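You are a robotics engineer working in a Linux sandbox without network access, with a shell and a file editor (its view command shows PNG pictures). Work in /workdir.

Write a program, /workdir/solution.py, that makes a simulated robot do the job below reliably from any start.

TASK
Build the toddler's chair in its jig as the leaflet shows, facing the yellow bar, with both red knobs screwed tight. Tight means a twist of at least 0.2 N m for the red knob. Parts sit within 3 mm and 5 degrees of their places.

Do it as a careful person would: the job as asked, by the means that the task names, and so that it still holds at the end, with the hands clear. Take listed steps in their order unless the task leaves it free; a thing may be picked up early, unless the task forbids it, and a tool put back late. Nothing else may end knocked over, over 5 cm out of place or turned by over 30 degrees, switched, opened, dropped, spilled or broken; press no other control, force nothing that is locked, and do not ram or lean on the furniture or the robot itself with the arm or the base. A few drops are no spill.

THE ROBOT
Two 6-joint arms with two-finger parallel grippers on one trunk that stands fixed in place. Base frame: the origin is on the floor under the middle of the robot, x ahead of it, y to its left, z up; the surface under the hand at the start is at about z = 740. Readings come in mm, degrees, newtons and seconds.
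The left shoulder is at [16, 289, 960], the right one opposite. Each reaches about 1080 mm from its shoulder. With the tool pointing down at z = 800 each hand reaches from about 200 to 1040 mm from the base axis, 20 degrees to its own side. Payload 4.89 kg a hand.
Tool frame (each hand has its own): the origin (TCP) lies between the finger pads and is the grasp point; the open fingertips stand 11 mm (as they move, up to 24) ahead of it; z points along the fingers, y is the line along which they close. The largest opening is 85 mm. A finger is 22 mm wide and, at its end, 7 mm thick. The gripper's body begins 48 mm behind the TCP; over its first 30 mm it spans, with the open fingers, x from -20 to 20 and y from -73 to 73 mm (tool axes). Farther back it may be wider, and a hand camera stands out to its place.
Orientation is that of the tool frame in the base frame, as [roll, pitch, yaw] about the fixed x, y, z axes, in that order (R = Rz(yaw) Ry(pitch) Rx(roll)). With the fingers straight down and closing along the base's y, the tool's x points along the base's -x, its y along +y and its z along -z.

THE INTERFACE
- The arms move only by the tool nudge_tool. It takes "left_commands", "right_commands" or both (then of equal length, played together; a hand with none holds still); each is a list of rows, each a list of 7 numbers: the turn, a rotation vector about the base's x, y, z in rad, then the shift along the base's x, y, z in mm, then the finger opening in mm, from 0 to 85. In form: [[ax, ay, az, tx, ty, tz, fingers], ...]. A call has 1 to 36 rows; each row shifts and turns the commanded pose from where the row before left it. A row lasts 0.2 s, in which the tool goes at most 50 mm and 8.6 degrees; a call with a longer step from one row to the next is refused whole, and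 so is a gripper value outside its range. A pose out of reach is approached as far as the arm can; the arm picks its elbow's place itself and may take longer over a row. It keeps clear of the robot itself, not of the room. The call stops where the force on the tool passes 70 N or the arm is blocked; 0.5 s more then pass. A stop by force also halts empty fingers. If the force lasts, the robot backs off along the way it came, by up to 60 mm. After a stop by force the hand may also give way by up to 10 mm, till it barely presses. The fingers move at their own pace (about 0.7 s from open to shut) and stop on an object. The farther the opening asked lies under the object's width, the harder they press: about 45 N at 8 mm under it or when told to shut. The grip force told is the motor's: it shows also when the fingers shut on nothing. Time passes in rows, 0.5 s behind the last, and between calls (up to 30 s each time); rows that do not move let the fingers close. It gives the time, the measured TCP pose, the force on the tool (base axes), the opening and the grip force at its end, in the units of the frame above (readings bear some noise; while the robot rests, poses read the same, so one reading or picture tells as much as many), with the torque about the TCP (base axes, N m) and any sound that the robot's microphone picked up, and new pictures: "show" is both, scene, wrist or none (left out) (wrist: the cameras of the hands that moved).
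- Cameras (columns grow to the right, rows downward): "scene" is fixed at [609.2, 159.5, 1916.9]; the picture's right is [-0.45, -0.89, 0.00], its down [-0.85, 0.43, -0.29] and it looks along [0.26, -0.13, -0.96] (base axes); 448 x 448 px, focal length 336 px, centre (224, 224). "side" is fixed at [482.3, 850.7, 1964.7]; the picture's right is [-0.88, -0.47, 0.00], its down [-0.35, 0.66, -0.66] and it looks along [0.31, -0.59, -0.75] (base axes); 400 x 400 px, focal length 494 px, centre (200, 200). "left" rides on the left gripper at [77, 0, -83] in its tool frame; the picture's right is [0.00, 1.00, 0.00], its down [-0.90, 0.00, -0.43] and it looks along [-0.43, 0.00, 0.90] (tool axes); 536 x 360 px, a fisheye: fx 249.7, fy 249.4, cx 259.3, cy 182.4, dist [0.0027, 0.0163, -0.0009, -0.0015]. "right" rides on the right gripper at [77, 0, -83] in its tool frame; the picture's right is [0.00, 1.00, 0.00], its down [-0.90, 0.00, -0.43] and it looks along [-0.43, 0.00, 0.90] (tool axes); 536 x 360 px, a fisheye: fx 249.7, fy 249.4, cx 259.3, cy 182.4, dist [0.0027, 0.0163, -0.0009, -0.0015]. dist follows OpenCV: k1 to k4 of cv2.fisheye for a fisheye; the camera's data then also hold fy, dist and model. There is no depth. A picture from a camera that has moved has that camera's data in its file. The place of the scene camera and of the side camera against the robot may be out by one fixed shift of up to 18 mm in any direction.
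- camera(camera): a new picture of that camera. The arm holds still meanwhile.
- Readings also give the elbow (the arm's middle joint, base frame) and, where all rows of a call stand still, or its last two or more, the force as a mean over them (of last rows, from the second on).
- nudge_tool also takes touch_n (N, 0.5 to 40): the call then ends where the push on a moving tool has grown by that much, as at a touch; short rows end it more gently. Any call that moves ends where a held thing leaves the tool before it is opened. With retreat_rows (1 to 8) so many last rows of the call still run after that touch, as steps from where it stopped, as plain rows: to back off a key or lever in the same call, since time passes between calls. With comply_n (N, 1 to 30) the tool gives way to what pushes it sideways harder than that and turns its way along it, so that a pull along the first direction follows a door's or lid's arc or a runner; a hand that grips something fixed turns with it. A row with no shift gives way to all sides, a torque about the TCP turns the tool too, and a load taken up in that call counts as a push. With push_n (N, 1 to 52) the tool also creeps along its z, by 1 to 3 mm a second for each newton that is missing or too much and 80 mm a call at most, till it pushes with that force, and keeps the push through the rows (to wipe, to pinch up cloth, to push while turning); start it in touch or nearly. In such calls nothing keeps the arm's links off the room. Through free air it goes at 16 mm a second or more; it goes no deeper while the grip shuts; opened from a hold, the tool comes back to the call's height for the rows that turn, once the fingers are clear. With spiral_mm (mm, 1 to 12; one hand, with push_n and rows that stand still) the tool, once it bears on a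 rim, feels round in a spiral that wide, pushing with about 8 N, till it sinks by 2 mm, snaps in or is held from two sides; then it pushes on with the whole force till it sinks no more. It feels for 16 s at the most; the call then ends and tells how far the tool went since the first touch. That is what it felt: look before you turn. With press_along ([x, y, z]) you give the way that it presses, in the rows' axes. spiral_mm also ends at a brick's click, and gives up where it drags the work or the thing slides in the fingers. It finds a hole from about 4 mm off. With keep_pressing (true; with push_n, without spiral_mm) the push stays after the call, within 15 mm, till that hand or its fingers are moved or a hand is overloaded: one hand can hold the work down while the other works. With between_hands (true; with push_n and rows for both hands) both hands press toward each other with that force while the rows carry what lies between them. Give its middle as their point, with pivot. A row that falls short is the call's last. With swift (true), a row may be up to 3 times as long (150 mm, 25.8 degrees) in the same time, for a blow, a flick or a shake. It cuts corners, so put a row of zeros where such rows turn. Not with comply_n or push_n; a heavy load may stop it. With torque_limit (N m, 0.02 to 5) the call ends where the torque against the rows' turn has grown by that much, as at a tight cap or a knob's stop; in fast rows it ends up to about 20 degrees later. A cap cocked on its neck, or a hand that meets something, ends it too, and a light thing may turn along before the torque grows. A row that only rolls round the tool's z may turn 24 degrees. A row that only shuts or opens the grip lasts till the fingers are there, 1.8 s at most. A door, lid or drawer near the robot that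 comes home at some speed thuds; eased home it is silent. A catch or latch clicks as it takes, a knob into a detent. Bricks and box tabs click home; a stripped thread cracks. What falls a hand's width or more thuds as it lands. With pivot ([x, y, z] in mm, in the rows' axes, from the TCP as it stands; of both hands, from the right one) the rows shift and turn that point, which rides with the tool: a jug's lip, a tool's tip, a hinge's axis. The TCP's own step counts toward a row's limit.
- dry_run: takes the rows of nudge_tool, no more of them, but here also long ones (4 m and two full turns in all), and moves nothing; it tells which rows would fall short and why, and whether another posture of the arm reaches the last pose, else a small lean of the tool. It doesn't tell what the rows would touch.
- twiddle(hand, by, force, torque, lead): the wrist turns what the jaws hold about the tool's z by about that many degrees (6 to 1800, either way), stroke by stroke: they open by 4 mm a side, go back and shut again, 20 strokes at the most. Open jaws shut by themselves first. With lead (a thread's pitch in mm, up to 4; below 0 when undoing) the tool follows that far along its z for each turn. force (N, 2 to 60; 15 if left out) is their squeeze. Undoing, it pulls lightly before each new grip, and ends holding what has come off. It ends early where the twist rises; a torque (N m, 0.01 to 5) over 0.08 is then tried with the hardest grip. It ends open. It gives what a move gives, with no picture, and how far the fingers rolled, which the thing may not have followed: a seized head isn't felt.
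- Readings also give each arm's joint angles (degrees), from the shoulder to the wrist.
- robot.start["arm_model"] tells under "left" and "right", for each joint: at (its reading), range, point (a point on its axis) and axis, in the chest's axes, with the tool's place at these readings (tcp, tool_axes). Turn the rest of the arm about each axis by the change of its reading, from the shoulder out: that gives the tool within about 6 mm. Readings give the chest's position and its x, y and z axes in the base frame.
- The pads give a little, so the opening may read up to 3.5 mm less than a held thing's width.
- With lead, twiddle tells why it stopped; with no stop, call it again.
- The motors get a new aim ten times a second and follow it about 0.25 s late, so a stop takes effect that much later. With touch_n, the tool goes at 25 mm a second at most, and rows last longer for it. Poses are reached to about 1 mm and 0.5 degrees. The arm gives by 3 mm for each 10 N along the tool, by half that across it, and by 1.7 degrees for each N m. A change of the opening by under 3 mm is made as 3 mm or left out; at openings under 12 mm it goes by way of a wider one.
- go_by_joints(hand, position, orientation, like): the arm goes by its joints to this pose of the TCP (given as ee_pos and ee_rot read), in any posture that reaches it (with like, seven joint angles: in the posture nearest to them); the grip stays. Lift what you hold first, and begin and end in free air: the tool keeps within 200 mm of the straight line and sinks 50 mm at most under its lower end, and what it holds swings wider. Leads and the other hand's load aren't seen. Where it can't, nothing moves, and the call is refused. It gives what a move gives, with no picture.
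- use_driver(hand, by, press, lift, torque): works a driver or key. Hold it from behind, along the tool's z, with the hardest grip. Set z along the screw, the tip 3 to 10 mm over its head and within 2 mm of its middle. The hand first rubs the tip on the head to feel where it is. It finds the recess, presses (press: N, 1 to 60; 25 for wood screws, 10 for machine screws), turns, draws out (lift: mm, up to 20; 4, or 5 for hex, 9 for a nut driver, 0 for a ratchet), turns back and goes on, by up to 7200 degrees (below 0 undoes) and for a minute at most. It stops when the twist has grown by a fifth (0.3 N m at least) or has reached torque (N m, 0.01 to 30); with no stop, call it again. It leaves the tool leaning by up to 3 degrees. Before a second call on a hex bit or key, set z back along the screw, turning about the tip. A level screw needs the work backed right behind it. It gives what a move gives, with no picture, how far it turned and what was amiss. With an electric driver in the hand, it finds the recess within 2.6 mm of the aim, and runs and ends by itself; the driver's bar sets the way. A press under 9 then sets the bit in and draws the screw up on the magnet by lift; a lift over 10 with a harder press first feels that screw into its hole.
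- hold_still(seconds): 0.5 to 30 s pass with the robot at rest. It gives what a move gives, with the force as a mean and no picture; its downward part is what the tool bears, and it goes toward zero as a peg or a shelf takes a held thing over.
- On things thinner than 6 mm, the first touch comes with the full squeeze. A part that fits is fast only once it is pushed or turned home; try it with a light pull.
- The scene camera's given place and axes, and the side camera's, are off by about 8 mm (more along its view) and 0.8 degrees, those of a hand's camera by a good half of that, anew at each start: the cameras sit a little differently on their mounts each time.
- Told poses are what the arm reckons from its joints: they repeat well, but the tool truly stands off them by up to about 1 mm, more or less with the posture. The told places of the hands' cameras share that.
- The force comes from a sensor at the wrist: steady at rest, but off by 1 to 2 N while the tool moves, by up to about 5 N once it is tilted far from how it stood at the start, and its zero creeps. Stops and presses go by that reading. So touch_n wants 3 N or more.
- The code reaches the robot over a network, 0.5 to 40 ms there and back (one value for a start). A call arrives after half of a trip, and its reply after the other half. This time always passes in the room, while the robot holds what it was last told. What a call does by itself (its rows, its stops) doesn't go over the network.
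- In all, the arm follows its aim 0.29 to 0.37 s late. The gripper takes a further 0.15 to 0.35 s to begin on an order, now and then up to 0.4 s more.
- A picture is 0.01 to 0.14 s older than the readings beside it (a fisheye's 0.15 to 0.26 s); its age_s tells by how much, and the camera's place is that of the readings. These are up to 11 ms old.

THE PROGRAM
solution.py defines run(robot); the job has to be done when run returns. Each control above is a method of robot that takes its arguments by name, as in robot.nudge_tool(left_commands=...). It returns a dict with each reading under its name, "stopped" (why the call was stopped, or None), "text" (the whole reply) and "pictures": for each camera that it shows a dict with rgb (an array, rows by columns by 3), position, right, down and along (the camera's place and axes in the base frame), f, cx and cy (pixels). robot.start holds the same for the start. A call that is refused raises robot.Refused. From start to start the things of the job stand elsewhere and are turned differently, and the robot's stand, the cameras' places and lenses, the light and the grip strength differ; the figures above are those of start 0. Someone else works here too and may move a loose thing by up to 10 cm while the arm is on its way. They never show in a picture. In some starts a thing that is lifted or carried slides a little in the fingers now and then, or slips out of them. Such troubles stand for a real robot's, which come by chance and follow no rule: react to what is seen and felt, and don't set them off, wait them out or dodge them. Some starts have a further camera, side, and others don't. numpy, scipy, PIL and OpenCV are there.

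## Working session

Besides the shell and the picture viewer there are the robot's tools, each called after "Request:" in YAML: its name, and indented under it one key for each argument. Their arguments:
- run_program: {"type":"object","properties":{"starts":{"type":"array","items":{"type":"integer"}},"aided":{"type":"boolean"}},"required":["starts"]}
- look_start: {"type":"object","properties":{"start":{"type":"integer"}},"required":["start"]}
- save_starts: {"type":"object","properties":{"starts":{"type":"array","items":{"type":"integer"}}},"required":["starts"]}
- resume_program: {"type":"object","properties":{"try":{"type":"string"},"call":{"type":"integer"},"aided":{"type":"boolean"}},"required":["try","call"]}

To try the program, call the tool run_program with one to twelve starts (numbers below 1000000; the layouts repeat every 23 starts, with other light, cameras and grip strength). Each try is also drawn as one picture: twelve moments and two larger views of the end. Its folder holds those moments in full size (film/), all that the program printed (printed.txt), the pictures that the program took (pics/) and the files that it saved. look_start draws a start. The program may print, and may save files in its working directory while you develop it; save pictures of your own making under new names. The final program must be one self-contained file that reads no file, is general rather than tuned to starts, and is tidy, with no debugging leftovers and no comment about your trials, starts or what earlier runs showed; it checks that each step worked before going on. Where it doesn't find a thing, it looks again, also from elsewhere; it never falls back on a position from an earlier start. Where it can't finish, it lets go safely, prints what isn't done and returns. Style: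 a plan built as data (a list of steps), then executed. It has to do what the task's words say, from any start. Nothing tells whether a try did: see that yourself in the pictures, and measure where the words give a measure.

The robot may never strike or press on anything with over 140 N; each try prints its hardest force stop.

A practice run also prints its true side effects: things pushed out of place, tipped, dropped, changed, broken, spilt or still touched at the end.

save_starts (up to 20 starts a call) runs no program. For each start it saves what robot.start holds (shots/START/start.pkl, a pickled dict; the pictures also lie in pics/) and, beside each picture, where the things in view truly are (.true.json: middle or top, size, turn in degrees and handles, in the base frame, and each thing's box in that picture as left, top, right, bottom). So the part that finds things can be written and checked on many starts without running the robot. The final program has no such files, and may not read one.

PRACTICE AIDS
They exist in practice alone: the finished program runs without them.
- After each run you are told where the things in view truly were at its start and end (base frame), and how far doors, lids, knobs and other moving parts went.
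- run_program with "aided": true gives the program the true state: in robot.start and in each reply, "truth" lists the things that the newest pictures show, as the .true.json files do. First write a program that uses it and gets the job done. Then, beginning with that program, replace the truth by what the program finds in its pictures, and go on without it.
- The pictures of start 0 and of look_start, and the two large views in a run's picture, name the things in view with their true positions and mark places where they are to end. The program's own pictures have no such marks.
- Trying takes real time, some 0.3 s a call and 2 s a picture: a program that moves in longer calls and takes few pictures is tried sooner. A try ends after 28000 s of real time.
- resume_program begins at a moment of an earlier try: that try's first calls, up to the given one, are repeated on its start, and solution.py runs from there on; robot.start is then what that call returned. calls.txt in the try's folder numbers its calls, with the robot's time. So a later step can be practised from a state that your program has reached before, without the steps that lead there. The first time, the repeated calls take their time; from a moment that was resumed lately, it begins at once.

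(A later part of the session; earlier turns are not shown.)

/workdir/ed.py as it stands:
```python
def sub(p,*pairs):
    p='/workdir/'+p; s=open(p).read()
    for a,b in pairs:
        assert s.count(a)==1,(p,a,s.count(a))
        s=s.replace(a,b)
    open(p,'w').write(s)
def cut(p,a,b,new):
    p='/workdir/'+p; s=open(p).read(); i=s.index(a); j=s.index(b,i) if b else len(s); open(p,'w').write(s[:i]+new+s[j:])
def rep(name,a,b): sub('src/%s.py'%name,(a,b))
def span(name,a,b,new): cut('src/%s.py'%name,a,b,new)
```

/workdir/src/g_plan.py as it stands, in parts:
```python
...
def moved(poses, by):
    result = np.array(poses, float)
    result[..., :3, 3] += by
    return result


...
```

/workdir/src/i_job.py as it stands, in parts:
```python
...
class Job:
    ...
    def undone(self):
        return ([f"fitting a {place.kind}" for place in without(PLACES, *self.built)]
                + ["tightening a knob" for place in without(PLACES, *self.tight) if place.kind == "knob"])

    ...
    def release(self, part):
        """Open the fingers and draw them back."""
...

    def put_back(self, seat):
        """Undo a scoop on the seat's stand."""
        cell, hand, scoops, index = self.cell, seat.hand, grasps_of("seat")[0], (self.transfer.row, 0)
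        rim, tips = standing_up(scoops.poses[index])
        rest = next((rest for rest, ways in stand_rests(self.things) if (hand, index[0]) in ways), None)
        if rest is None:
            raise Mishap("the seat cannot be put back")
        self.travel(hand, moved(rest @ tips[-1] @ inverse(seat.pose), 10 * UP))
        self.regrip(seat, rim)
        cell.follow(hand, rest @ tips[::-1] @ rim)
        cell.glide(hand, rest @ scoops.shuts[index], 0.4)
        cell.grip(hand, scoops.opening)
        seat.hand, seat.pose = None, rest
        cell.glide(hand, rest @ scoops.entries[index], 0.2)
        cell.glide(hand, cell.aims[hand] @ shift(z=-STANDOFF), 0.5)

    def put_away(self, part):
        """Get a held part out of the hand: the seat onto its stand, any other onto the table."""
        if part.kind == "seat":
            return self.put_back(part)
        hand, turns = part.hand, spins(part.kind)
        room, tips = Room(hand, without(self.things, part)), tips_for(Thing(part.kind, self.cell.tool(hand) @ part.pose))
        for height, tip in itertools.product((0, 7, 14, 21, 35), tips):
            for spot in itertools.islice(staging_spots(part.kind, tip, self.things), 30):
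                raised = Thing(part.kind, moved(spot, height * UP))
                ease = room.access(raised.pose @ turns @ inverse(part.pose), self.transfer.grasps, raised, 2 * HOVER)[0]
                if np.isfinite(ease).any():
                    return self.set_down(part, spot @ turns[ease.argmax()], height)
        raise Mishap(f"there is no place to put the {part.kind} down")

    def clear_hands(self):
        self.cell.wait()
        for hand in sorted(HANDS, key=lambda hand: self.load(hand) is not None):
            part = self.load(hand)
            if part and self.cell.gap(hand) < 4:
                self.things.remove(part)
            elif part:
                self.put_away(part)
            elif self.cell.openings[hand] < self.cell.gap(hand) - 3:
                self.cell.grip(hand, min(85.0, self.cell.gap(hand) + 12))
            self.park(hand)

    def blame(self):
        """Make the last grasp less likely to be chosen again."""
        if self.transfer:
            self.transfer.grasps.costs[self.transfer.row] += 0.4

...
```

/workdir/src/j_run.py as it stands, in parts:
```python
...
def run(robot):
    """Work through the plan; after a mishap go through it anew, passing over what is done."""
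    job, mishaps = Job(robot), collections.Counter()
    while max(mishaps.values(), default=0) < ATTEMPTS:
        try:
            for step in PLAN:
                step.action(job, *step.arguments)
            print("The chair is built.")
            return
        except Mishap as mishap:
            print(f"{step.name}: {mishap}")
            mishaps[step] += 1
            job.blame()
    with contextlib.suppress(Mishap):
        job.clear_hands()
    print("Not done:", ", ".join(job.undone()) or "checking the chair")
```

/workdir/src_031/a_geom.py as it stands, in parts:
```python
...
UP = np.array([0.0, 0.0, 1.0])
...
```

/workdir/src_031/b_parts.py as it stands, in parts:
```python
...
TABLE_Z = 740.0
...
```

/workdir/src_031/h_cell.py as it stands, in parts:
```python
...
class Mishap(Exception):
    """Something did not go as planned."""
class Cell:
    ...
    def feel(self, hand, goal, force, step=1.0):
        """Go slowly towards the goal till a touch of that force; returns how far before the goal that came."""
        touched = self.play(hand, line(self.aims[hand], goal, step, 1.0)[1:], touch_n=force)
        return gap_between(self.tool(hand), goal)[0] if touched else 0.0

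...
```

```bash
cd /workdir && cat > /tmp/e1.py <<'EOF'
from ed import *
rep('i_job','''    def put_back(self, seat):''','''    def lower(self, part):
        """Lower a part onto whatever is under it, and let go."""
        tool = self.cell.tool(part.hand)
        self.cell.feel(part.hand, moved(tool, (TABLE_Z - tool[2, 3]) * UP), 4, step=2)
        self.release(part)

    def put_back(self, seat):''')
rep('i_job','''            raise Mishap("the seat cannot be put back")
''','''            return self.lower(seat)
''')
rep('i_job','''        raise Mishap(f"there is no place to put the {part.kind} down")

    def clear_hands(self):
''','''        self.lower(part)

    def clear_hands(self, on_the_spot=False):
''')
rep('i_job','''            elif part:
                self.put_away(part)
''','''            elif part:
                (self.lower if on_the_spot else self.put_away)(part)
''')
span('j_run','        except Mishap as mishap:',None,'''        except Exception as mishap:
            print(f"{step.name}: {mishap}")
            mishaps[step] += 1
            job.blame()
    for on_the_spot in (False, True):
        with contextlib.suppress(Exception):
            job.clear_hands(on_the_spot)
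    print("Not done:", ", ".join(job.undone()) or "checking the chair")
''')
EOF
PYTHONPATH=/workdir python /tmp/e1.py; python build.py; cat lint.py; python lint.py 120 | head -80; cat src/a_geom.py
```

```text
import ast,builtins,symtable,sys,re
src=open('/workdir/solution.py').read(); tree=ast.parse(src)
top=symtable.symtable(src,'s','exec'); G={s.get_name() for s in top.get_symbols() if s.is_assigned() or s.is_imported() or s.is_namespace()}
def walk(t):
    for s in t.get_symbols():
        if s.is_global() and s.is_referenced() and s.get_name() not in G and not hasattr(builtins,s.get_name()): print('undefined',s.get_name(),t.get_name())
        if t.get_type()=='function' and s.is_local() and not s.is_referenced() and s.get_name() not in('_','self','.0') and not any(s.get_name() in [x.get_name() for x in c.get_symbols()] for c in t.get_children()): print('unused local',s.get_name(),t.get_name())
    for c in t.get_children(): walk(c)
walk(top)
defs={n.name for n in ast.walk(tree) if isinstance(n,ast.FunctionDef)}|{n.attr for n in ast.walk(tree) if isinstance(n,ast.Attribute) and isinstance(n.ctx,ast.Store)}
for n in ast.walk(tree):
    if isinstance(n,ast.Attribute) and isinstance(n.ctx,ast.Load) and n.attr not in defs and re.search(r'(self|cell|transfer|transfers|grasps|room|option|place|Job)$',ast.unparse(n.value)): print('attr?',ast.unparse(n))
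for g in sorted(G|defs):
    if len(re.findall(r'\b%s\b'%g,src))<2 and not g.startswith('_'): print('unused',g)
if len(sys.argv)>1:
    for i,l in enumerate(src.split('\n')):
        if len(l)>int(sys.argv[1]): print('long',i+1,len(l))
unused local gone without
unused local zs skin
unused local eye edge_samples
unused local spacing edge_samples
unused local holes __init__
unused local chosen edges_of
unused local things edges_of
unused local thing support
unused local spots table_colour
unused local floor knob_rests
unused local column genexpr
unused local deep bar_grasps
unused local middle fallen_peg_grasps
unused local other_opening __init__
unused local loads __init__
unused local styles choices
unused local rest staging_spots
unused local yaws staging_spots
unused local solids staging_spots
unused local costs dragging
unused local name genexpr
unused local tools arms
unused local kinds loose
unused local over_jig strays
unused local later is_exposed
unused local hand find_fixtures
unused local levels search
unused local core close_views
unused local screen close_views
unused local body marks
unused local home marks
unused local free watch
unused local own watch
long 530 121
long 624 124
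long 665 122
long 817 123
long 974 121
long 1062 129
long 1067 121
long 1087 124
long 1114 122
long 1150 123
long 1158 143
long 1304 123
long 1314 121
long 1359 129
long 1388 121
long 1442 122
long 1491 124
long 1694 122
long 1707 127
long 1740 122
long 1749 124
long 1881 121
long 1899 126
long 1937 121
long 2028 125
long 2103 121
long 2108 123
import collections
import contextlib
import copy
import functools
import itertools
import math

import cv2
import numpy as np
from scipy.ndimage import map_coordinates
from scipy.sparse.csgraph import dijkstra
from scipy.spatial.transform import Rotation

# ---------------------------------------------------------------------------
# Poses (4 x 4 matrices, millimetres and degrees)
# ---------------------------------------------------------------------------

HANDS = ("left", "right")
UP = np.array([0.0, 0.0, 1.0])


def frame(position=(0, 0, 0), axes=None):
    pose = np.eye(4)
    pose[:3, 3] = position
    if axes is not None:
        pose[:3, :3] = axes
    return pose


def shift(x=0.0, y=0.0, z=0.0):
    return frame((x, y, z))


def turn(axis, degrees):
    i, j = {"x": (1, 2), "y": (2, 0), "z": (0, 1)}[axis]
    c, s = math.cos(math.radians(degrees)), math.sin(math.radians(degrees))
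    pose = np.eye(4)
    pose[i, i], pose[i, j], pose[j, i], pose[j, j] = c, -s, s, c
    return pose


def inverse(pose):
    return frame(-pose[:3, :3].T @ pose[:3, 3], pose[:3, :3].T)


def apply(pose, points):
    return np.asarray(points, float) @ pose[:3, :3].T + pose[:3, 3]


def twist(steps):
    """The poses of steps, each a shift (mm) and a rotation vector (rad)."""
    poses = np.tile(np.eye(4), steps.shape[:-1] + (1, 1))
    poses[..., :3, :3], poses[..., :3, 3] = Rotation.from_rotvec(steps[..., 3:]).as_matrix(), steps[..., :3]
    return poses


def rotation_between(start, end):
    return Rotation.from_matrix(end[:3, :3] @ start[:3, :3].T).as_rotvec()


def gap_between(a, b):
    """Distance and angle between two poses."""
    return np.linalg.norm(a[:3, 3] - b[:3, 3]), math.degrees(np.linalg.norm(rotation_between(a, b)))


def between(start, end, shares):
    """Poses at these shares of the straight way from start to end."""
    shares = np.reshape(shares, (-1, 1))
    poses = np.tile(start, (len(shares), 1, 1))
    poses[:, :3, :3] = Rotation.from_rotvec(shares * rotation_between(start, end)).as_matrix() @ start[:3, :3]
    poses[:, :3, 3] += shares * (end[:3, 3] - start[:3, 3])
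    return poses


def line(start, end, step=8.0, swing=3.0):
    """Poses on the straight way from start to end, at most step mm and swing degrees apart."""
    distance, angle = gap_between(start, end)
    return between(start, end, np.linspace(0, 1, 1 + max(1, math.ceil(max(distance / step, angle / swing)))))


def about(point, rotation):
    """The motion that makes a rotation about a point."""
    return frame(point) @ rotation @ frame(-np.asarray(point, float))


def heading(pose):
    return math.degrees(math.atan2(pose[1, 0], pose[0, 0]))


def lean(pose):
    return math.degrees(math.acos(min(1.0, max(-1.0, pose[2, 2]))))


def other(hand):
    return HANDS[1 - HANDS.index(hand)]


def without(things, *gone):
    return [thing for thing in things if thing not in gone]


def unit(vectors):
    return vectors / (np.linalg.norm(vectors, axis=-1, keepdims=True) + 1e-12)


def dot(a, b):
    return np.einsum("...k,...k->...", a, b)


def tool_pose(position, azimuth=0.0, tilt=0.0, roll=0.0):
    """Fingers leaning by tilt from straight down towards azimuth; at roll 0 the camera trails."""
    return frame(position) @ turn("z", azimuth) @ turn("y", 180 - tilt) @ turn("z", roll)


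# ---------------------------------------------------------------------------
# Shapes, made of boxes and cylinders
# ---------------------------------------------------------------------------

WOOD, TABLE, GREY, WHITE, YELLOW, RED, METAL, ROBOT, HOLE, UNKNOWN = range(10)


class Solid:
    def __init__(self, pose, half, material, is_round=False, edges=True):
        self.pose, self.half, self.material = pose, np.array(half, float), material
        self.is_round, self.edges = is_round, edges

    def skin(self):
        """Points that cover the surface."""
        xs, ys, zs = (np.linspace(-h, h, 2 + int(h / 3.6)) for h in self.half)
        if self.is_round:
            a = np.linspace(0, 2 * math.pi, 6 + int(self.half[0] * 0.8), endpoint=False)
            ring = self.half[0] * np.c_[np.cos(a), np.sin(a)]
            cap = [(x, y) for x in xs for y in ys if math.hypot(x, y) < self.half[0]]
        else:
            ring = [(x, y) for x in xs for y in ys if x in xs[[0, -1]] or y in ys[[0, -1]]]
            cap = list(itertools.product(xs[1:-1], ys[1:-1]))
        return apply(self.pose, [(*p, z) for p in ring for z in zs] + [(*p, z) for p in cap for z in zs[[0, -1]]])

    def edge_samples(self, eye, spacing):
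        """Points and tangents on the edges, and on the outline of a round side as seen from eye."""
        points, tangents = [], []
        if self.is_round:
            radius, height = self.half[0], self.half[2]
            a = np.linspace(0, 2 * math.pi, max(12, int(9 * radius / spacing)), endpoint=False)
            for z in (-height, height) if self.edges != "sides" else ():
                points.append(np.c_[radius * np.cos(a), radius * np.sin(a), np.full(len(a), z)])
                tangents.append(np.c_[-np.sin(a), np.cos(a), np.zeros(len(a))])
            x, y, _ = apply(inverse(self.pose), eye)
            for side in (-1, 1) if self.material != HOLE else ():
                a = math.atan2(y, x) + side * math.acos(min(1.0, radius / (math.hypot(x, y) + 1e-9)))
                z = stations(height, spacing)
                points.append(np.c_[np.tile([radius * math.cos(a), radius * math.sin(a)], (len(z), 1)), z])
                tangents.append(np.tile(UP, (len(z), 1)))
        else:
            for axis, signs in itertools.product(range(3), itertools.product((-1, 1), repeat=2)):
                places = stations(self.half[axis], spacing)
                points.append(np.tile(self.half * np.insert(signs, axis, 0), (len(places), 1)))
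                points[-1][:, axis] = places
                tangents.append(np.tile(np.eye(3)[axis], (len(places), 1)))
        return apply(self.pose, np.vstack(points)), np.vstack(tangents) @ self.pose[:3, :3].T


def stations(half, spacing):
    """Sample places along an edge, kept off its corners."""
    count = max(1, round((2 * half - 2) / spacing))
    return ((np.arange(count) + 0.5) / count * 2 - 1) * max(half - 1, 0)


def box(x, y, z, material=WOOD, edges=True):
    """A box from its ranges; a single number is a width about zero."""
    ranges = np.array([(-r / 2, r / 2) if np.isscalar(r) else sorted(r) for r in (x, y, z)], float)
    return Solid(frame(ranges.mean(1)), (ranges[:, 1] - ranges[:, 0]) / 2, material, False, edges)


def rod(diameter, z, at=(0, 0), material=WOOD, edges=True):
    half = (diameter / 2, diameter / 2, abs(z[1] - z[0]) / 2)
    return Solid(shift(at[0], at[1], (z[0] + z[1]) / 2), half, material, True, edges)


class Body:
    """Surface points gathered in bunches, with a ball round each bunch and one round all."""

    def __init__(self, points):
        label = np.unique(np.floor(points / 24), axis=0, return_inverse=True)[1].ravel()
        sizes = np.bincount(label)
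        self.points = np.array([np.resize(points[label == k], (sizes.max(), 3)) for k in range(len(sizes))])
        self.centres = (self.points.min(1) + self.points.max(1)) / 2
        self.radii = np.linalg.norm(self.points - self.centres[:, None], axis=2).max(1)
        self.middle = (points.min(0) + points.max(0)) / 2
        self.radius = np.linalg.norm(points - self.middle, axis=1).max()


class Shape:
    def __init__(self, solids, holes=()):
        self.solids, self.holes = list(solids), list(holes)

    def skin(self):
        return np.vstack([solid.skin() for solid in self.solids])

    def body(self):
        return Body(self.skin)

    def axis(self):
        """The direction in which it is longest."""
        return np.eye(3)[np.ptp(self.skin, axis=0).argmax()]

    def core(self):
        """Some points spread evenly through the inside."""
        points = np.random.default_rng(0).uniform(self.skin.min(0), self.skin.max(0), (2000, 3))
        return points[Solids([(Thing(None, None, self), np.eye(4))]).distances(points).min(0) < 0][:300]

    def edge_samples(self, eye, spacing):
        samples = [solid.edge_samples(eye, spacing) for solid in self.solids + self.holes if solid.edges]
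        return tuple(np.vstack(column) for column in zip(*samples))


class Thing:
    """A shape with a pose: in the base frame, or in the tool frame of the hand that holds it."""

    def __init__(self, kind, pose, shape=None, hand=None):
        self.kind, self.pose, self.shape, self.hand = kind, pose, shape or SHAPES[kind], hand


class Solids:
    """The solids of several (thing, pose) pairs as arrays, for rays and distances."""

    def __init__(self, posed, holes=False):
        rows = [(index, pose @ s.pose, s) for index, (thing, pose) in enumerate(posed)
                for s in (thing.shape.holes if holes else thing.shape.solids)]
        poses = np.array([r[1] for r in rows]).reshape(-1, 4, 4)
        self.owner = np.array([r[0] for r in rows], int)
        self.axes, self.centre = poses[:, :3, :3], poses[:, :3, 3]
        self.half = np.array([r[2].half for r in rows]).reshape(-1, 3)
        self.is_round = np.array([r[2].is_round for r in rows], bool)
        self.material = np.array([r[2].material for r in rows], int)

    def distances(self, points, which=slice(None)):
        """Signed distances, as chosen solids by points; each solid may have points of its own."""
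        local = np.abs((points - self.centre[which][:, None]) @ self.axes[which])
        is_round = self.is_round[which]
        local[is_round, :, 0] = np.hypot(local[is_round, :, 0], local[is_round, :, 1])
        local[is_round, :, 1] = -1e3
        over = local - self.half[which][:, None]
        outside = np.maximum(over, 0)
        return np.sqrt(np.einsum("spk,spk->sp", outside, outside)) + np.minimum(over.max(2), 0)

    def clearances(self, body, poses, limit):
        """How far the body stays from all solids at each pose, up to limit."""
        result = np.full(len(poses), float(limit))
        axes, places = poses[:, :3, :3].transpose(0, 2, 1), poses[:, None, :3, 3]
        solid, pose = np.nonzero(self.distances((body.middle @ axes) + places[:, 0]) < body.radius + limit)
        pair, bunch = np.nonzero(self.distances(body.centres @ axes[pose] + places[pose], solid) < body.radii + limit)
        solid, pose = solid[pair], pose[pair]
        np.minimum.at(result, pose, self.distances(body.points[bunch] @ axes[pose] + places[pose], solid).min(1))
        return result

    def cast(self, eye, rays):
        """For each ray: distance of the first hit, its solid (-1 for none) and how far the face looks up."""
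        best, index, facing = np.full(len(rays), np.inf), np.full(len(rays), -1), np.zeros(len(rays))
        towards = self.centre - eye
        ahead = rays @ towards.T
        size = np.einsum("sk,sk->s", self.half, self.half)
        near = np.einsum("sk,sk->s", towards, towards) - np.maximum(ahead, 0) ** 2 < size
        for s in np.flatnonzero(near.any(0)):
            which = np.flatnonzero(near[:, s])
            origin, d = -towards[s] @ self.axes[s], rays[which] @ self.axes[s]
            d[np.abs(d) < 1e-9] = 1e-9
            t0, t1 = (-self.half[s] - origin) / d, (self.half[s] - origin) / d
            enter, leave = np.minimum(t0, t1), np.maximum(t0, t1)
            if self.is_round[s]:
                a, b = d[:, 0] ** 2 + d[:, 1] ** 2, d[:, :2] @ origin[:2]
                disc = b * b - a * (origin[:2] @ origin[:2] - self.half[s, 0] ** 2)
                root = np.sqrt(np.maximum(disc, 0))
                enter[:, :2] = np.where(disc > 0, (-b - root) / a, np.inf)[:, None]
                leave[:, :2] = ((-b + root) / a)[:, None]
            face, t = enter.argmax(1), enter.max(1)
            hit = (t < leave.min(1)) & (t > 0) & (t < best[which])
            up = -np.sign(d[np.arange(len(d)), face]) * self.axes[s][2, face]
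            if self.is_round[s]:
                side = (origin[:2] + np.where(hit, t, 0)[:, None] * d[:, :2]) @ self.axes[s][2, :2] / self.half[s, 0]
                up = np.where(face < 2, side, up)
            which = which[hit]
            best[which], index[which], facing[which] = t[hit], s, up[hit]
        return best, index, facing
```

```bash
cd /workdir && cat src/c_vision.py src/d_arm.py
```

```text
# ---------------------------------------------------------------------------
# Vision: the edges of the shapes are fitted to the colour edges of pictures
# ---------------------------------------------------------------------------

# Ranges of log red/green, log blue/green and log green, counted from the colour of the table.
LOOKS = {WOOD: ((0.72, 1.3), (-0.95, -0.03), (-1.0, 9)), TABLE: ((-9, 0.28), (-0.2, 0.08), (-2.3, 0.7)),
         GREY: ((0.33, 0.7), (0.07, 0.3), (-1.4, 0.4)), WHITE: ((0.55, 0.95), (-0.05, 0.25), (0.0, 9)),
         YELLOW: ((0.6, 1.3), (-9, -0.95), (-0.7, 9)), RED: ((1.45, 9), (-0.6, 0.3), (-3, 1))}
LOOK_SLACK = (0.1, 0.06, 0.4)


class Offset:
    """A small unknown pose: of a tool against its told pose, or of a camera against its told place."""

    def __init__(self):
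        self.pose = np.eye(4)


class Camera(Offset):
    table_colour = None


class View:
    """One picture of a hand's camera, with the told tool poses, their offsets and the robot's shape at that moment."""

    def __init__(self, picture, hand, camera, tools, offsets, robot):
        self.picture, self.hand, self.camera = picture, hand, camera
        self.tools, self.offsets, self.robot = tools, offsets, robot
        axes = np.array([picture["right"], picture["down"], picture["along"]], float).T
        self.mount = inverse(tools[hand]) @ frame(picture["position"], Rotation.from_matrix(axes).as_matrix())
        self.light = cv2.GaussianBlur((np.asarray(picture["rgb"], np.float32) / 255) ** 2.2, (0, 0), 0.6)
        red, green, blue = np.log(self.light + 0.004).transpose(2, 0, 1)
        self.colour = np.dstack([red - green, blue - green, green])

    def likeness(self):
        """How much each pixel looks like each material."""
        colour = self.colour - self.camera.table_colour
        burnt = self.light[..., 1] > 0.97
        colour[burnt, 1] = np.minimum(colour[burnt, 1], -0.04)
        likeness = np.ones(colour.shape[:2] + (UNKNOWN + 1,), np.float32)
        for material, ranges in LOOKS.items():
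            low, high = np.array(ranges, np.float32).T
            beyond = np.maximum(np.maximum(low - colour, colour - high), 0) / np.float32(LOOK_SLACK)
            likeness[..., material] = np.exp(-dot(beyond, beyond))
        return likeness

    def imagined(self, tools, offsets, robot):
        """The same camera with the arms elsewhere, to foresee what it would show."""
        view = copy.copy(self)
        view.tools, view.offsets, view.robot = tools, offsets, robot
        return view

    def tool(self, hand):
        return np.eye(4) if hand is None else self.tools[hand] @ self.offsets[hand].pose

    def eye(self):
        return self.tool(self.hand) @ self.mount @ self.camera.pose

    def pose_of(self, thing):
        return self.tool(thing.hand) @ thing.pose

    def bend(self, angle):
        return angle * np.polyval([*self.picture["dist"][::-1], 1.0], np.minimum(angle, 1.5) ** 2)

    def project(self, points):
        p, local = self.picture, apply(inverse(self.eye()), points)
        radius = np.hypot(local[..., 0], local[..., 1]) + 1e-9
        scale = self.bend(np.arctan2(radius, local[..., 2])) / radius
        return local[..., :2] * scale[..., None] * (p["f"], p["fy"]) + (p["cx"], p["cy"])

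    def rays(self, pixels):
        p, angles = self.picture, np.linspace(0, 1.5, 150)
        flat = (pixels - (p["cx"], p["cy"])) / (p["f"], p["fy"])
        angle = np.interp(np.linalg.norm(flat, axis=-1), self.bend(angles), angles)[..., None]
        return np.concatenate([np.sin(angle) * unit(flat), np.cos(angle)], -1) @ self.eye()[:3, :3].T

    def covers(self, pixels, margin=4):
        (height, width), x, y = self.light.shape[:2], pixels[..., 0], pixels[..., 1]
        in_circle = np.hypot(x - self.picture["cx"], y - self.picture["cy"]) < 1.04 * self.picture["f"] - margin
        return in_circle & (x >= margin) & (y >= margin) & (x < width - 1 - margin) & (y < height - 1 - margin)

    def looks_like(self, pixels, material):
        height, width = self.light.shape[:2]
        x, y = np.clip(pixels[..., 0] + 0.5, 0, width - 1), np.clip(pixels[..., 1] + 0.5, 0, height - 1)
        return self.likeness[y.astype(int), x.astype(int), material]


def sample(image, pixels):
    """The image at a two-dimensional array of pixels."""
    return cv2.remap(image, np.asarray(pixels, np.float32), None, cv2.INTER_LINEAR, borderMode=cv2.BORDER_REPLICATE)


class Expected:
    """What a view should show, given the things that are known."""

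    def __init__(self, view, things):
        self.things = list(things) + view.robot
        posed = [(thing, view.pose_of(thing)) for thing in self.things]
        self.solids, self.holes = Solids(posed), Solids(posed, holes=True)
        self.eye = view.eye()[:3, 3]

    def along(self, rays):
        """Distance, index of the thing, material and shade that each ray meets."""
        distance, index, facing = self.solids.cast(self.eye, rays)
        owner = np.where(index < 0, -1, self.solids.owner[index])
        material = np.where(index < 0, UNKNOWN, self.solids.material[index])
        points = self.eye + rays * (np.minimum(distance, 1e5)[:, None] + 0.05)
        for thing in np.intersect1d(owner, self.holes.owner):
            which = np.flatnonzero(owner == thing)
            material[which[self.holes.distances(points[which], self.holes.owner == thing).min(0) < 0]] = HOLE
        return distance, owner, material, np.select([material == HOLE, material == RED], [-2.0, 0.0], facing)


class Evidence:
    """Where the views show some materials that the known things do not account for, and where they show none."""

    def __init__(self, views, things, materials, step=3):
        self.materials, self.step, self.maps = materials, step, []
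        for view in views:
            height, width = view.light.shape[:2]
            pixels = np.stack(np.meshgrid(np.arange(0, width, step), np.arange(0, height, step)), -1)
            rays = view.rays(pixels).reshape(-1, 3)
            depth, _, known, shade = (a.reshape(pixels.shape[:2]) for a in Expected(view, things).along(rays))
            telling, looks = self.judge(view, pixels, known, shade)
            depth = np.float32(np.where(telling & view.covers(pixels), depth, 0))
            self.maps.append((view, rays, cv2.erode(depth, np.ones((3, 3))), looks))

    def judge(self, view, pixels, known, _):
        """Which pixels can tell anything, and how much each speaks for a thing."""
        looks = np.max([view.looks_like(pixels, material) for material in self.materials], 0)
        return np.isin(known, without(LOOKS, *self.materials)), looks * (1 - view.looks_like(pixels, known))

    def at(self, points):
        """For a two-dimensional array of points: the weight of the views that speak for each, and of all that see it."""
        ayes, votes = np.zeros((2, *points.shape[:2]), np.float32)
        for view, _, depth, looks in self.maps:
            pixels, away = view.project(points) / self.step, np.linalg.norm(points - view.eye()[:3, 3], axis=2)
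            weight = (sample(depth, pixels) > 0.96 * away) * np.minimum(400 / away, 2) ** 2
            ayes += weight * sample(looks, pixels)
            votes += weight
        return ayes, votes

    def gain(self, thing):
        """By how many pixels the views are better explained with the thing, and how many it covers."""
        covered = []
        for view, rays, depth, looks in self.maps:
            distance = Solids([(thing, view.pose_of(thing))]).cast(view.eye()[:3, 3], rays)[0]
            covered += list(looks.ravel()[distance < depth.ravel()])
        return (2 * sum(covered) - len(covered)) * self.step ** 2, len(covered) * self.step ** 2


class Shading(Evidence):
    """Where the views show narrow dark marks on level faces, as from a thing of the same material that lies there."""

    def judge(self, view, pixels, known, shade):
        marks = cv2.morphologyEx(np.log(view.light[..., 2] + 0.004), cv2.MORPH_BLACKHAT, np.ones((23, 23)))
        return np.isin(known, self.materials) & (shade > 0.9), np.clip(sample(marks, pixels) / 0.2 - 0.3, 0, 1)


class Edges:
    """Samples of those edges of a thing that a view should show clearly, and where the picture has them."""

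    def __init__(self, view, thing, expected):
        self.view, self.thing = view, thing
        pose, eye, focal = view.pose_of(thing), expected.eye, view.picture["f"]
        spacing = 4 * max(np.linalg.norm(apply(pose, thing.shape.body.middle) - eye), 110) / focal
        local, tangents = thing.shape.edge_samples(apply(inverse(pose), eye), min(spacing, 8.0))
        keep = view.covers(view.project(apply(pose, local)))
        local, tangents = local[keep], tangents[keep] @ pose[:3, :3].T
        points = apply(pose, local)
        distance, rays = np.linalg.norm(points - eye, axis=1), unit(points - eye)
        across = unit(np.cross(rays, tangents))
        probes = unit(rays + np.array([-1.2, 1.2, -3.2, 3.2])[:, None, None] / focal * across).reshape(-1, 3)
        far, owner, material, shade = (a.reshape(4, -1) for a in expected.along(probes))
        own, slack = owner[:2] == expected.things.index(thing), 5 + 5 * distance / focal
        on_hole = (material[:2] == HOLE).any(0)
        by_shade = (material[0] == material[1]) | on_hole
        keep = (far[:2] > distance - slack).all(0) & (own & (far[:2] < distance + slack)).any(0)
        keep &= ((material[:2] == material[2:]) & (np.abs(shade[:2] - shade[2:]) < 0.5)).all(0)
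        keep &= (material != ROBOT).all(0) & (own.all(0) | ~on_hole)
        keep &= ~by_shade | (np.abs(shade[1] - shade[0]) > 0.5)
        self.local, self.materials, self.on_hole = local[keep], material[:2, keep], on_hole[keep]
        self.brighter = np.where(by_shade, np.sign(shade[1] - shade[0]), 0)[keep]
        self.at_end = np.abs(tangents[keep] @ pose[:3, :3] @ thing.shape.axis) < 0.5
        self.is_crease = (own.all(0) & (material[0] == material[1]))[keep]
        self.found = view.project(points[keep])
        self.weight = np.where(by_shade | (material[:2] == UNKNOWN).any(0), 0.06, 0.3)[keep]
        way = unit(view.project(points[keep] + 0.1 * tangents[keep]) - self.found)
        self.normal = np.c_[-way[:, 1], way[:, 0]]
        self.normal *= np.sign(dot(view.project(points[keep] + 0.1 * across[keep]) - self.found, self.normal))[:, None]

    def points(self):
        return apply(self.view.pose_of(self.thing), self.local)

    def merit(self, pixels):
        """How much the picture looks like each sample's edge at these pixels (places by samples)."""
        before, behind = pixels - 2.3 * self.normal, pixels + 2.3 * self.normal
        change = np.sqrt(sample(self.view.light, behind)) - np.sqrt(sample(self.view.light, before))
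        contrast = np.where(self.brighter == 0, np.linalg.norm(change, axis=-1), 0.58 * self.brighter * change.sum(-1))
        merit = np.sqrt(np.clip(contrast / 0.25, 0, 1))
        for side, material in zip((-self.normal, self.normal), self.materials):
            merit *= 0.12 + 0.88 * np.maximum(*(self.view.looks_like(pixels + k * side, material) for k in (2.3, 3.7)))
        return merit

    def match(self, reach):
        """Find the picture's edge within reach pixels of each sample."""
        pixels = self.view.project(self.points())
        offsets = np.arange(-reach - 1.5, reach + 1.51, 0.5)
        lines = pixels + offsets[:, None, None] * self.normal
        profile = sum(sample(self.view.light, lines + k * self.normal[:, ::-1] * (1, -1)) for k in (-1, 0, 1))
        rise, offsets = np.linalg.norm(profile[4:] - profile[:-4], axis=2), offsets[3:-3]
        before, here, behind = rise[:-2], rise[1:-1], rise[2:]
        merit = np.where((here >= before) & (here > behind), self.merit(lines[3:-3]), 0)
        best = (merit * np.exp(-0.5 * (offsets[:, None] / reach) ** 2)).argmax(0), np.arange(len(pixels))
        summit = np.clip((before - behind) / np.minimum(before - 2 * here + behind, -1e-6), -1, 1)[best]
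        self.found = pixels + (offsets[best[0]] + 0.25 * summit)[:, None] * self.normal
        self.weight = np.clip((merit[best] - 0.2) / 0.5, 0, 1) * np.where(self.is_crease, 0.5, 1.0)

    def misses(self):
        return dot(self.view.project(self.points()) - self.found, self.normal)

    def confirmed(self):
        return (np.abs(self.misses()) < 1.3) & (self.weight > 0.05)

    def movers(self):
        """What moves these samples in the picture: (owner, its pivot in the base frame, sign)."""
        view, thing = self.view, self.thing
        movers = [(thing, view.tool(thing.hand) @ pivot_of(thing), 1), (view.camera, view.tool(view.hand) @ view.mount, -1),
                  (view.offsets[view.hand], view.tools[view.hand], -1)]
        return movers + ([(view.offsets[thing.hand], view.tools[thing.hand], 1)] if thing.hand else [])


def edges_of(views, chosen, things):
    expected = [Expected(view, things) for view in views]
    edges = [Edges(view, thing, scene) for view, scene in zip(views, expected) for thing in chosen]
    return [e for e in edges if len(e.local)]


def support(edges, thing):
    """The share of a thing's edge samples that the pictures confirm, and their number."""
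    confirmed = np.concatenate([e.confirmed() for e in edges if e.thing is thing] + [[]])
    return confirmed.sum() / (len(confirmed) + 3), len(confirmed)


def merit_of(edges, thing, evidence):
    """How well a fitted thing is borne out: by all its edges, by those across its length and by the colour inside."""
    share, (gain, area) = support(edges, thing)[0], evidence.gain(thing)
    ends = np.concatenate([e.confirmed()[e.at_end] for e in edges if e.thing is thing] + [[]])
    return 0.5 * share + 0.2 * ends.sum() / (len(ends) + 8) + 0.3 * gain / (area + 100)


def pivot_of(owner):
    """A loose thing turns about its middle and the base's axes, all else about the frame that carries it."""
    is_loose = isinstance(owner, Thing) and owner.hand is None
    return frame(apply(owner.pose, owner.shape.body.middle)) if is_loose else np.eye(4)


def spreads(x=0.0, y=0.0, z=0.0, roll=0.0, pitch=0.0, yaw=0.0):
    """How far a pose may be off along and about its pivot's axes; zero holds it fixed."""
    return np.array([x, y, z, *np.radians([roll, pitch, yaw])])


def slopes(points, directions, movers, free):
    """How far the points move along the directions for each spread of the free poses."""
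    jacobian = np.zeros((len(points), len(free), 6))
    for owner, pivot, sign in movers:
        if owner in free:
            own = sign * directions @ pivot[:3, :3]
            jacobian[:, list(free).index(owner)] += np.c_[own, np.cross(apply(inverse(pivot), points), own)] * free[owner]
    return jacobian.reshape(len(points), -1)


def equations(edges, free, tolerance):
    """The normal equations for the free poses; misses over tolerance pixels count little."""
    system, pull = np.eye(6 * len(free)), np.zeros(6 * len(free))
    for e in edges:
        points = e.points()
        nudged = e.view.project(points + 0.02 * np.vstack([np.zeros(3), np.eye(3)])[:, None])
        jacobian = slopes(points, dot(nudged[1:] - nudged[0], e.normal).T / 0.02, e.movers(), free)
        miss = dot(nudged[0] - e.found, e.normal)
        weight = e.weight / (1 + (miss / tolerance) ** 2) ** 2
        system += jacobian.T @ (weight[:, None] * jacobian)
        pull -= jacobian.T @ (weight * miss)
    return system, pull


def fit(views, chosen, free, things, reaches=(7, 4, 2.5)):
    """Move the poses in free (owner: spreads) till the chosen things match the views; returns their edges."""
    spent, edges = np.zeros(6 * len(free)), []
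    for reach in reaches:
        edges = edges_of(views, chosen, things)
        for e in edges:
            e.match(reach)
        for scale in (0.6, 0.35, 0.2):
            system, pull = equations(edges, free, max(0.9, scale * reach))
            steps = np.linalg.solve(system, pull - spent)
            spent += steps
            for owner, step in zip(free, steps.reshape(-1, 6)):
                pivot = pivot_of(owner)
                owner.pose = pivot @ twist(step * free[owner]) @ inverse(pivot) @ owner.pose
    return edges


def doubt(edges, part, free):
    """How far off a fit to these edges would still leave the held part, in mm."""
    view = edges[0].view
    points = np.repeat(apply(view.pose_of(part), part.shape.body.centres), 3, 0)
    movers = [(part, view.tool(part.hand), 1), (view.offsets[part.hand], view.tools[part.hand], 1)]
    jacobian = slopes(points, np.resize(np.diag([1, 1, 0.2]), points.shape), movers, free)
    return math.sqrt(3 * np.mean(dot(jacobian @ np.linalg.inv(equations(edges, free, 1.0)[0]), jacobian)))


def placed(poses, points):
    return points @ poses[:, :3, :3].transpose(0, 2, 1) + poses[:, None, :3, 3]


def stepped(thing, steps):
    """The poses of a thing after steps (shift and rotation vector about its pivot)."""
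    pivot = pivot_of(thing)
    return pivot @ twist(steps) @ inverse(pivot) @ thing.pose


def sweep(views, thing, things, evidence, steps):
    """The poses after those steps that suit the edges best and that cover the evidence best."""
    poses = stepped(thing, steps)
    held = views[0].tool(thing.hand) @ poses
    merits = np.zeros(len(steps))
    for e in edges_of(views, [thing], things):
        pixels = e.view.project(placed(held, e.local))
        merits += (e.merit(pixels) * e.view.covers(pixels)).sum(1)
    ayes, votes = evidence.at(placed(held, thing.shape.core))
    return poses[merits.argmax()], poses[(2 * ayes - votes).sum(1).argmax()]


def relocate(views, thing, things, spread, steps):
    """Fit a thing from its pose, or from a better one that lies some steps or some way along its length off.

    Returns the share of its edges that the views confirm.
    """
    evidence = Evidence(views, without(things, thing), materials_of(thing.kind), 2)

    def attempt(pose, handicap):
        thing.pose = pose
        edges = fit(views, [thing], {thing: spread}, things)
        return merit_of(edges, thing, evidence) - handicap, support(edges, thing)[0], thing.pose

    swept = sweep(views, thing, things, evidence, steps)
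    best = max(attempt(thing.pose, 0), *(attempt(pose, 0.02) for pose in swept), key=lambda result: result[0])
    can_slide = thing.hand or abs(thing.pose[2, :3] @ thing.shape.axis) < 0.5
    count = 0 if not can_slide else 12 if thing.kind in BARS else 2 if thing.kind in PEGS else 0
    along = [attempt(best[2] @ frame(7.5 * k * thing.shape.axis), 0.05) for k in range(-count, count + 1) if k]
    _, share, thing.pose = max([best, *along], key=lambda result: result[0])
    return share


def grid(extent, step):
    """All steps within extent (spreads) at the given spacing."""
    axes = [np.linspace(-e, e, 1 + 2 * round(e / s)) if e else [0.0] for e, s in zip(extent, step)]
    return np.array(list(itertools.product(*axes)))


# ---------------------------------------------------------------------------
# The arms: where their links lie for a pose of the tool
# ---------------------------------------------------------------------------

SHOULDER = {"left": np.array([60.0, 420.0, 960.0]), "right": np.array([60.0, -420.0, 960.0])}
UPPER_ARM, FOREARM, WRIST_OFFSET, WRIST_LINK, TOOL_LENGTH = 425.0, 392.0, 134.0, 100.0, 242.0


class Postures:
    """The arm of one hand at each of several tool poses; spare is positive where the pose is within reach."""

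    def __init__(self, hand, poses):
        poses = np.asarray(poses).reshape(-1, 4, 4)
        side, shoulder = (1 if hand == "left" else -1), SHOULDER[hand]
        x, z = poses[:, :3, 0], poses[:, :3, 2]
        wrist = poses[:, :3, 3] - TOOL_LENGTH * z
        out = wrist - shoulder
        radius = np.maximum(np.hypot(out[:, 0], out[:, 1]), WRIST_OFFSET + 1)
        swing = np.arctan2(out[:, 1], out[:, 0]) + side * np.arcsin(WRIST_OFFSET / radius)
        ahead = np.c_[np.cos(swing), np.sin(swing), np.zeros(len(swing))]
        normal = np.cross(UP, ahead)
        hinge = unit(np.cross(z, normal))
        bend = wrist - WRIST_LINK * hinge
        forearm_end = bend + side * WRIST_OFFSET * normal
        forward, rise = dot(forearm_end - shoulder, ahead), forearm_end[:, 2] - shoulder[2]
        stretch = np.hypot(forward, rise)
        cosine = (stretch ** 2 + UPPER_ARM ** 2 - FOREARM ** 2) / (2 * stretch * UPPER_ARM)
        upper = np.arctan2(forward, rise) - np.arccos(np.clip(cosine, -1, 1))
        elbow = shoulder + UPPER_ARM * (np.sin(upper)[:, None] * ahead + np.cos(upper)[:, None] * UP)
        pitch = np.degrees(np.arctan2(dot(forearm_end - elbow, ahead), (forearm_end - elbow)[:, 2]) % (2 * math.pi)
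                           + np.arctan2(hinge[:, 2], dot(hinge, ahead)))
        sideways = np.degrees(np.arcsin(np.clip(side * dot(z, normal), -1, 1)))
        roll = np.degrees(np.arccos(np.clip(dot(-hinge, x), -1, 1)))
        self.spare = np.min([UPPER_ARM + FOREARM - 4 - stretch, stretch - 280, radius - 260, 3 * (168 - roll),
                             4 * (54 - sideways), 4 * (72 + sideways), 3 * (pitch + 55), 3 * (269 - pitch)], 0)
        inward = -side * normal
        self.links = [(shoulder + 138 * inward, elbow + 138 * inward, 62), (elbow, elbow + 138 * inward, 62),
                      (elbow, forearm_end, 44), (forearm_end - 45 * inward, bend, 57),
                      (bend - 15 * hinge, wrist, 45), (wrist - 20 * z, wrist + 60 * z, 42)]

    def clearances(self, solids, limit):
        """How far the links from the elbow on stay from the solids at each pose, up to limit."""
        result = np.full(len(self.spare), float(limit))
        for start, end, radius in self.links[1:]:
            length = np.linalg.norm(end[0] - start[0])
            near = (solids.distances((start + end) / 2) < length / 2 + radius + limit).any(1)
            if near.any():
                balls = start + np.linspace(0, 1, 2 + int(length / 25))[:, None, None] * (end - start)
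                gaps = solids.distances(balls.reshape(-1, 3), near).min(0).reshape(balls.shape[:2])
                result = np.minimum(result, gaps.min(0) - radius)
        return result

    def shape(self):
        """The links at the first pose."""
        solids = []
        for start, end, radius in self.links:
            z = unit(end[0] - start[0])
            x = unit(np.cross(z, (0.3, 0.5, 0.8)))
            pose = frame((start[0] + end[0]) / 2, np.c_[x, np.cross(z, x), z])
            solids.append(Solid(pose, (radius, radius, np.linalg.norm(end[0] - start[0]) / 2 + 0.7 * radius), ROBOT, True))
        return Shape(solids)
```

```bash
cd /workdir && awk 'length>120{print FILENAME":"FNR": "$0}' src/*.py; cat build.py
```

```text
src/c_vision.py:137:         """For a two-dimensional array of points: the weight of the views that speak for each, and of all that see it."""
src/c_vision.py:231:         movers = [(thing, view.tool(thing.hand) @ pivot_of(thing), 1), (view.camera, view.tool(view.hand) @ view.mount, -1),
src/c_vision.py:272:             jacobian[:, list(free).index(owner)] += np.c_[own, np.cross(apply(inverse(pivot), points), own)] * free[owner]
src/d_arm.py:62:             solids.append(Solid(pose, (radius, radius, np.linalg.norm(end[0] - start[0]) / 2 + 0.7 * radius), ROBOT, True))
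src/f_grasp.py:20:         self.poses, self.shuts, self.entries = (np.array([spins(kind) @ row[min(column, len(row) - 1)] for row in rated])
src/f_grasp.py:108:     tips = np.array([shift(-20 - angle / 2, 0, angle / 12) @ about((113, 0, 0), turn("y", angle)) for angle in range(15, 73, 3)])
src/f_grasp.py:113:     """Deep ones for a knob that stands upright, which also serve to turn it; shallow ones from all round; any at all."""
src/f_grasp.py:133:             "post": lambda: [peg_grasps(kind, 22, (146, 128), 50), *fallen_peg_grasps(kind, 22, 90, (0, 28, -28, 56, -56))],
src/g_plan.py:25:     """What one hand has to stay clear of: the loose things, and the other arm with its load at some poses of its tool."""
src/g_plan.py:61:             live, total = usable[np.isinf(ease[usable]) & (np.linalg.norm(way[usable], axis=1) > 0.5)], np.zeros(len(flat))
src/g_plan.py:69:         ease += 1.5 * np.sqrt(np.clip(spare, 0, 50) / 50) + 0.2 * dot(flat[:, :3, 2], unit((flat[:, :3, 3] - SHOULDER[self.hand]) * (1, 1, 0)))
src/g_plan.py:215:         return best_of(self.by(hand, grasps, goal, rise) for hand, grasps in self.choices("plain", "scoop") if grasps.fits)
src/g_plan.py:225:         return [Transfer(hand, self.part, self.pose, grasps, (row, ease.argmax()), ways[ease.argmax()], None, ease.max())
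src/g_plan.py:270:     costs = np.linalg.norm(spots[:, :2, 3] - (690, jig.pose[1, 3] - 120), axis=1) - 6 * gaps - 3 * np.minimum(front - low[0], 60)
src/g_plan.py:299:     return next(filter(None, (best_of(t for t in transfers if (t.hand, t.row) in scoops) for _, scoops in better)), None)
src/g_plan.py:353:     starts = [np.min([room.clearances(moved(poses, up * UP), 0, spare=3) for up in (0, 20, 40)], 0) > 3 for room in rooms]
src/h_cell.py:32:         force, torque = (np.mean([reply[hand + name] for reply in replies], 0) for name in ("_contact_force", "_ft_torque"))
src/i_job.py:135:                 pose = moved(mirrored(hand, *overlook), min(self.surveys, 1) * rng.uniform((-50, -50, -20), (20, 50, 30)))
src/i_job.py:148:         things, mounts = [table_top(views)], {camera: spreads(4, 4, 4, 0.5, 0.5, 0.5) for camera in self.cell.cameras.values()}
src/i_job.py:181:             another, its_merit = find(kind, known + poses + tumbled(kind, evidence), ANYHOW, views, self.things, evidence)
src/i_job.py:190:         hand, poses = max(((hand, self.lookouts(middle, self.room(hand))) for hand in HANDS), key=lambda pair: len(pair[1]))
src/i_job.py:322:         cell.glide(hand, lifts[(self.room(hand).clearances(lifts, grasps.width, part) + np.arange(5) / 9).argmax()], 0.4)
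src/i_job.py:340:         self.cell.glide(hand, moved(self.cell.aims[hand], STANDOFF * (way[0] if np.isfinite(ease[0]) else -tool[:3, 2])), 0.5)
src/i_job.py:378:         room, tips = Room(hand, without(self.things, part)), tips_for(Thing(part.kind, self.cell.tool(hand) @ part.pose))
src/i_job.py:469:         goal, parts = self.goal(place), [part for part in self.strays() if part.kind == place.kind] or self.loose(place.kind)
src/i_job.py:544:         """Lower the part, stirring it where it has to find its way in; True if it is so far in that it can be let go."""
src/i_job.py:549:             self.cell.feel(hand, moved(target, (0 if place.early[2, 3] else -1.5) * UP), force, 2.0 if entry > 50 else 1.0)
import glob,sys
parts=[open(f).read() for f in sorted(glob.glob('/workdir/src/[a-y]_*.py'))]
parts+=[open(f).read() for f in sys.argv[1:]]
open('/workdir/solution.py','w').write(''.join(parts))
```

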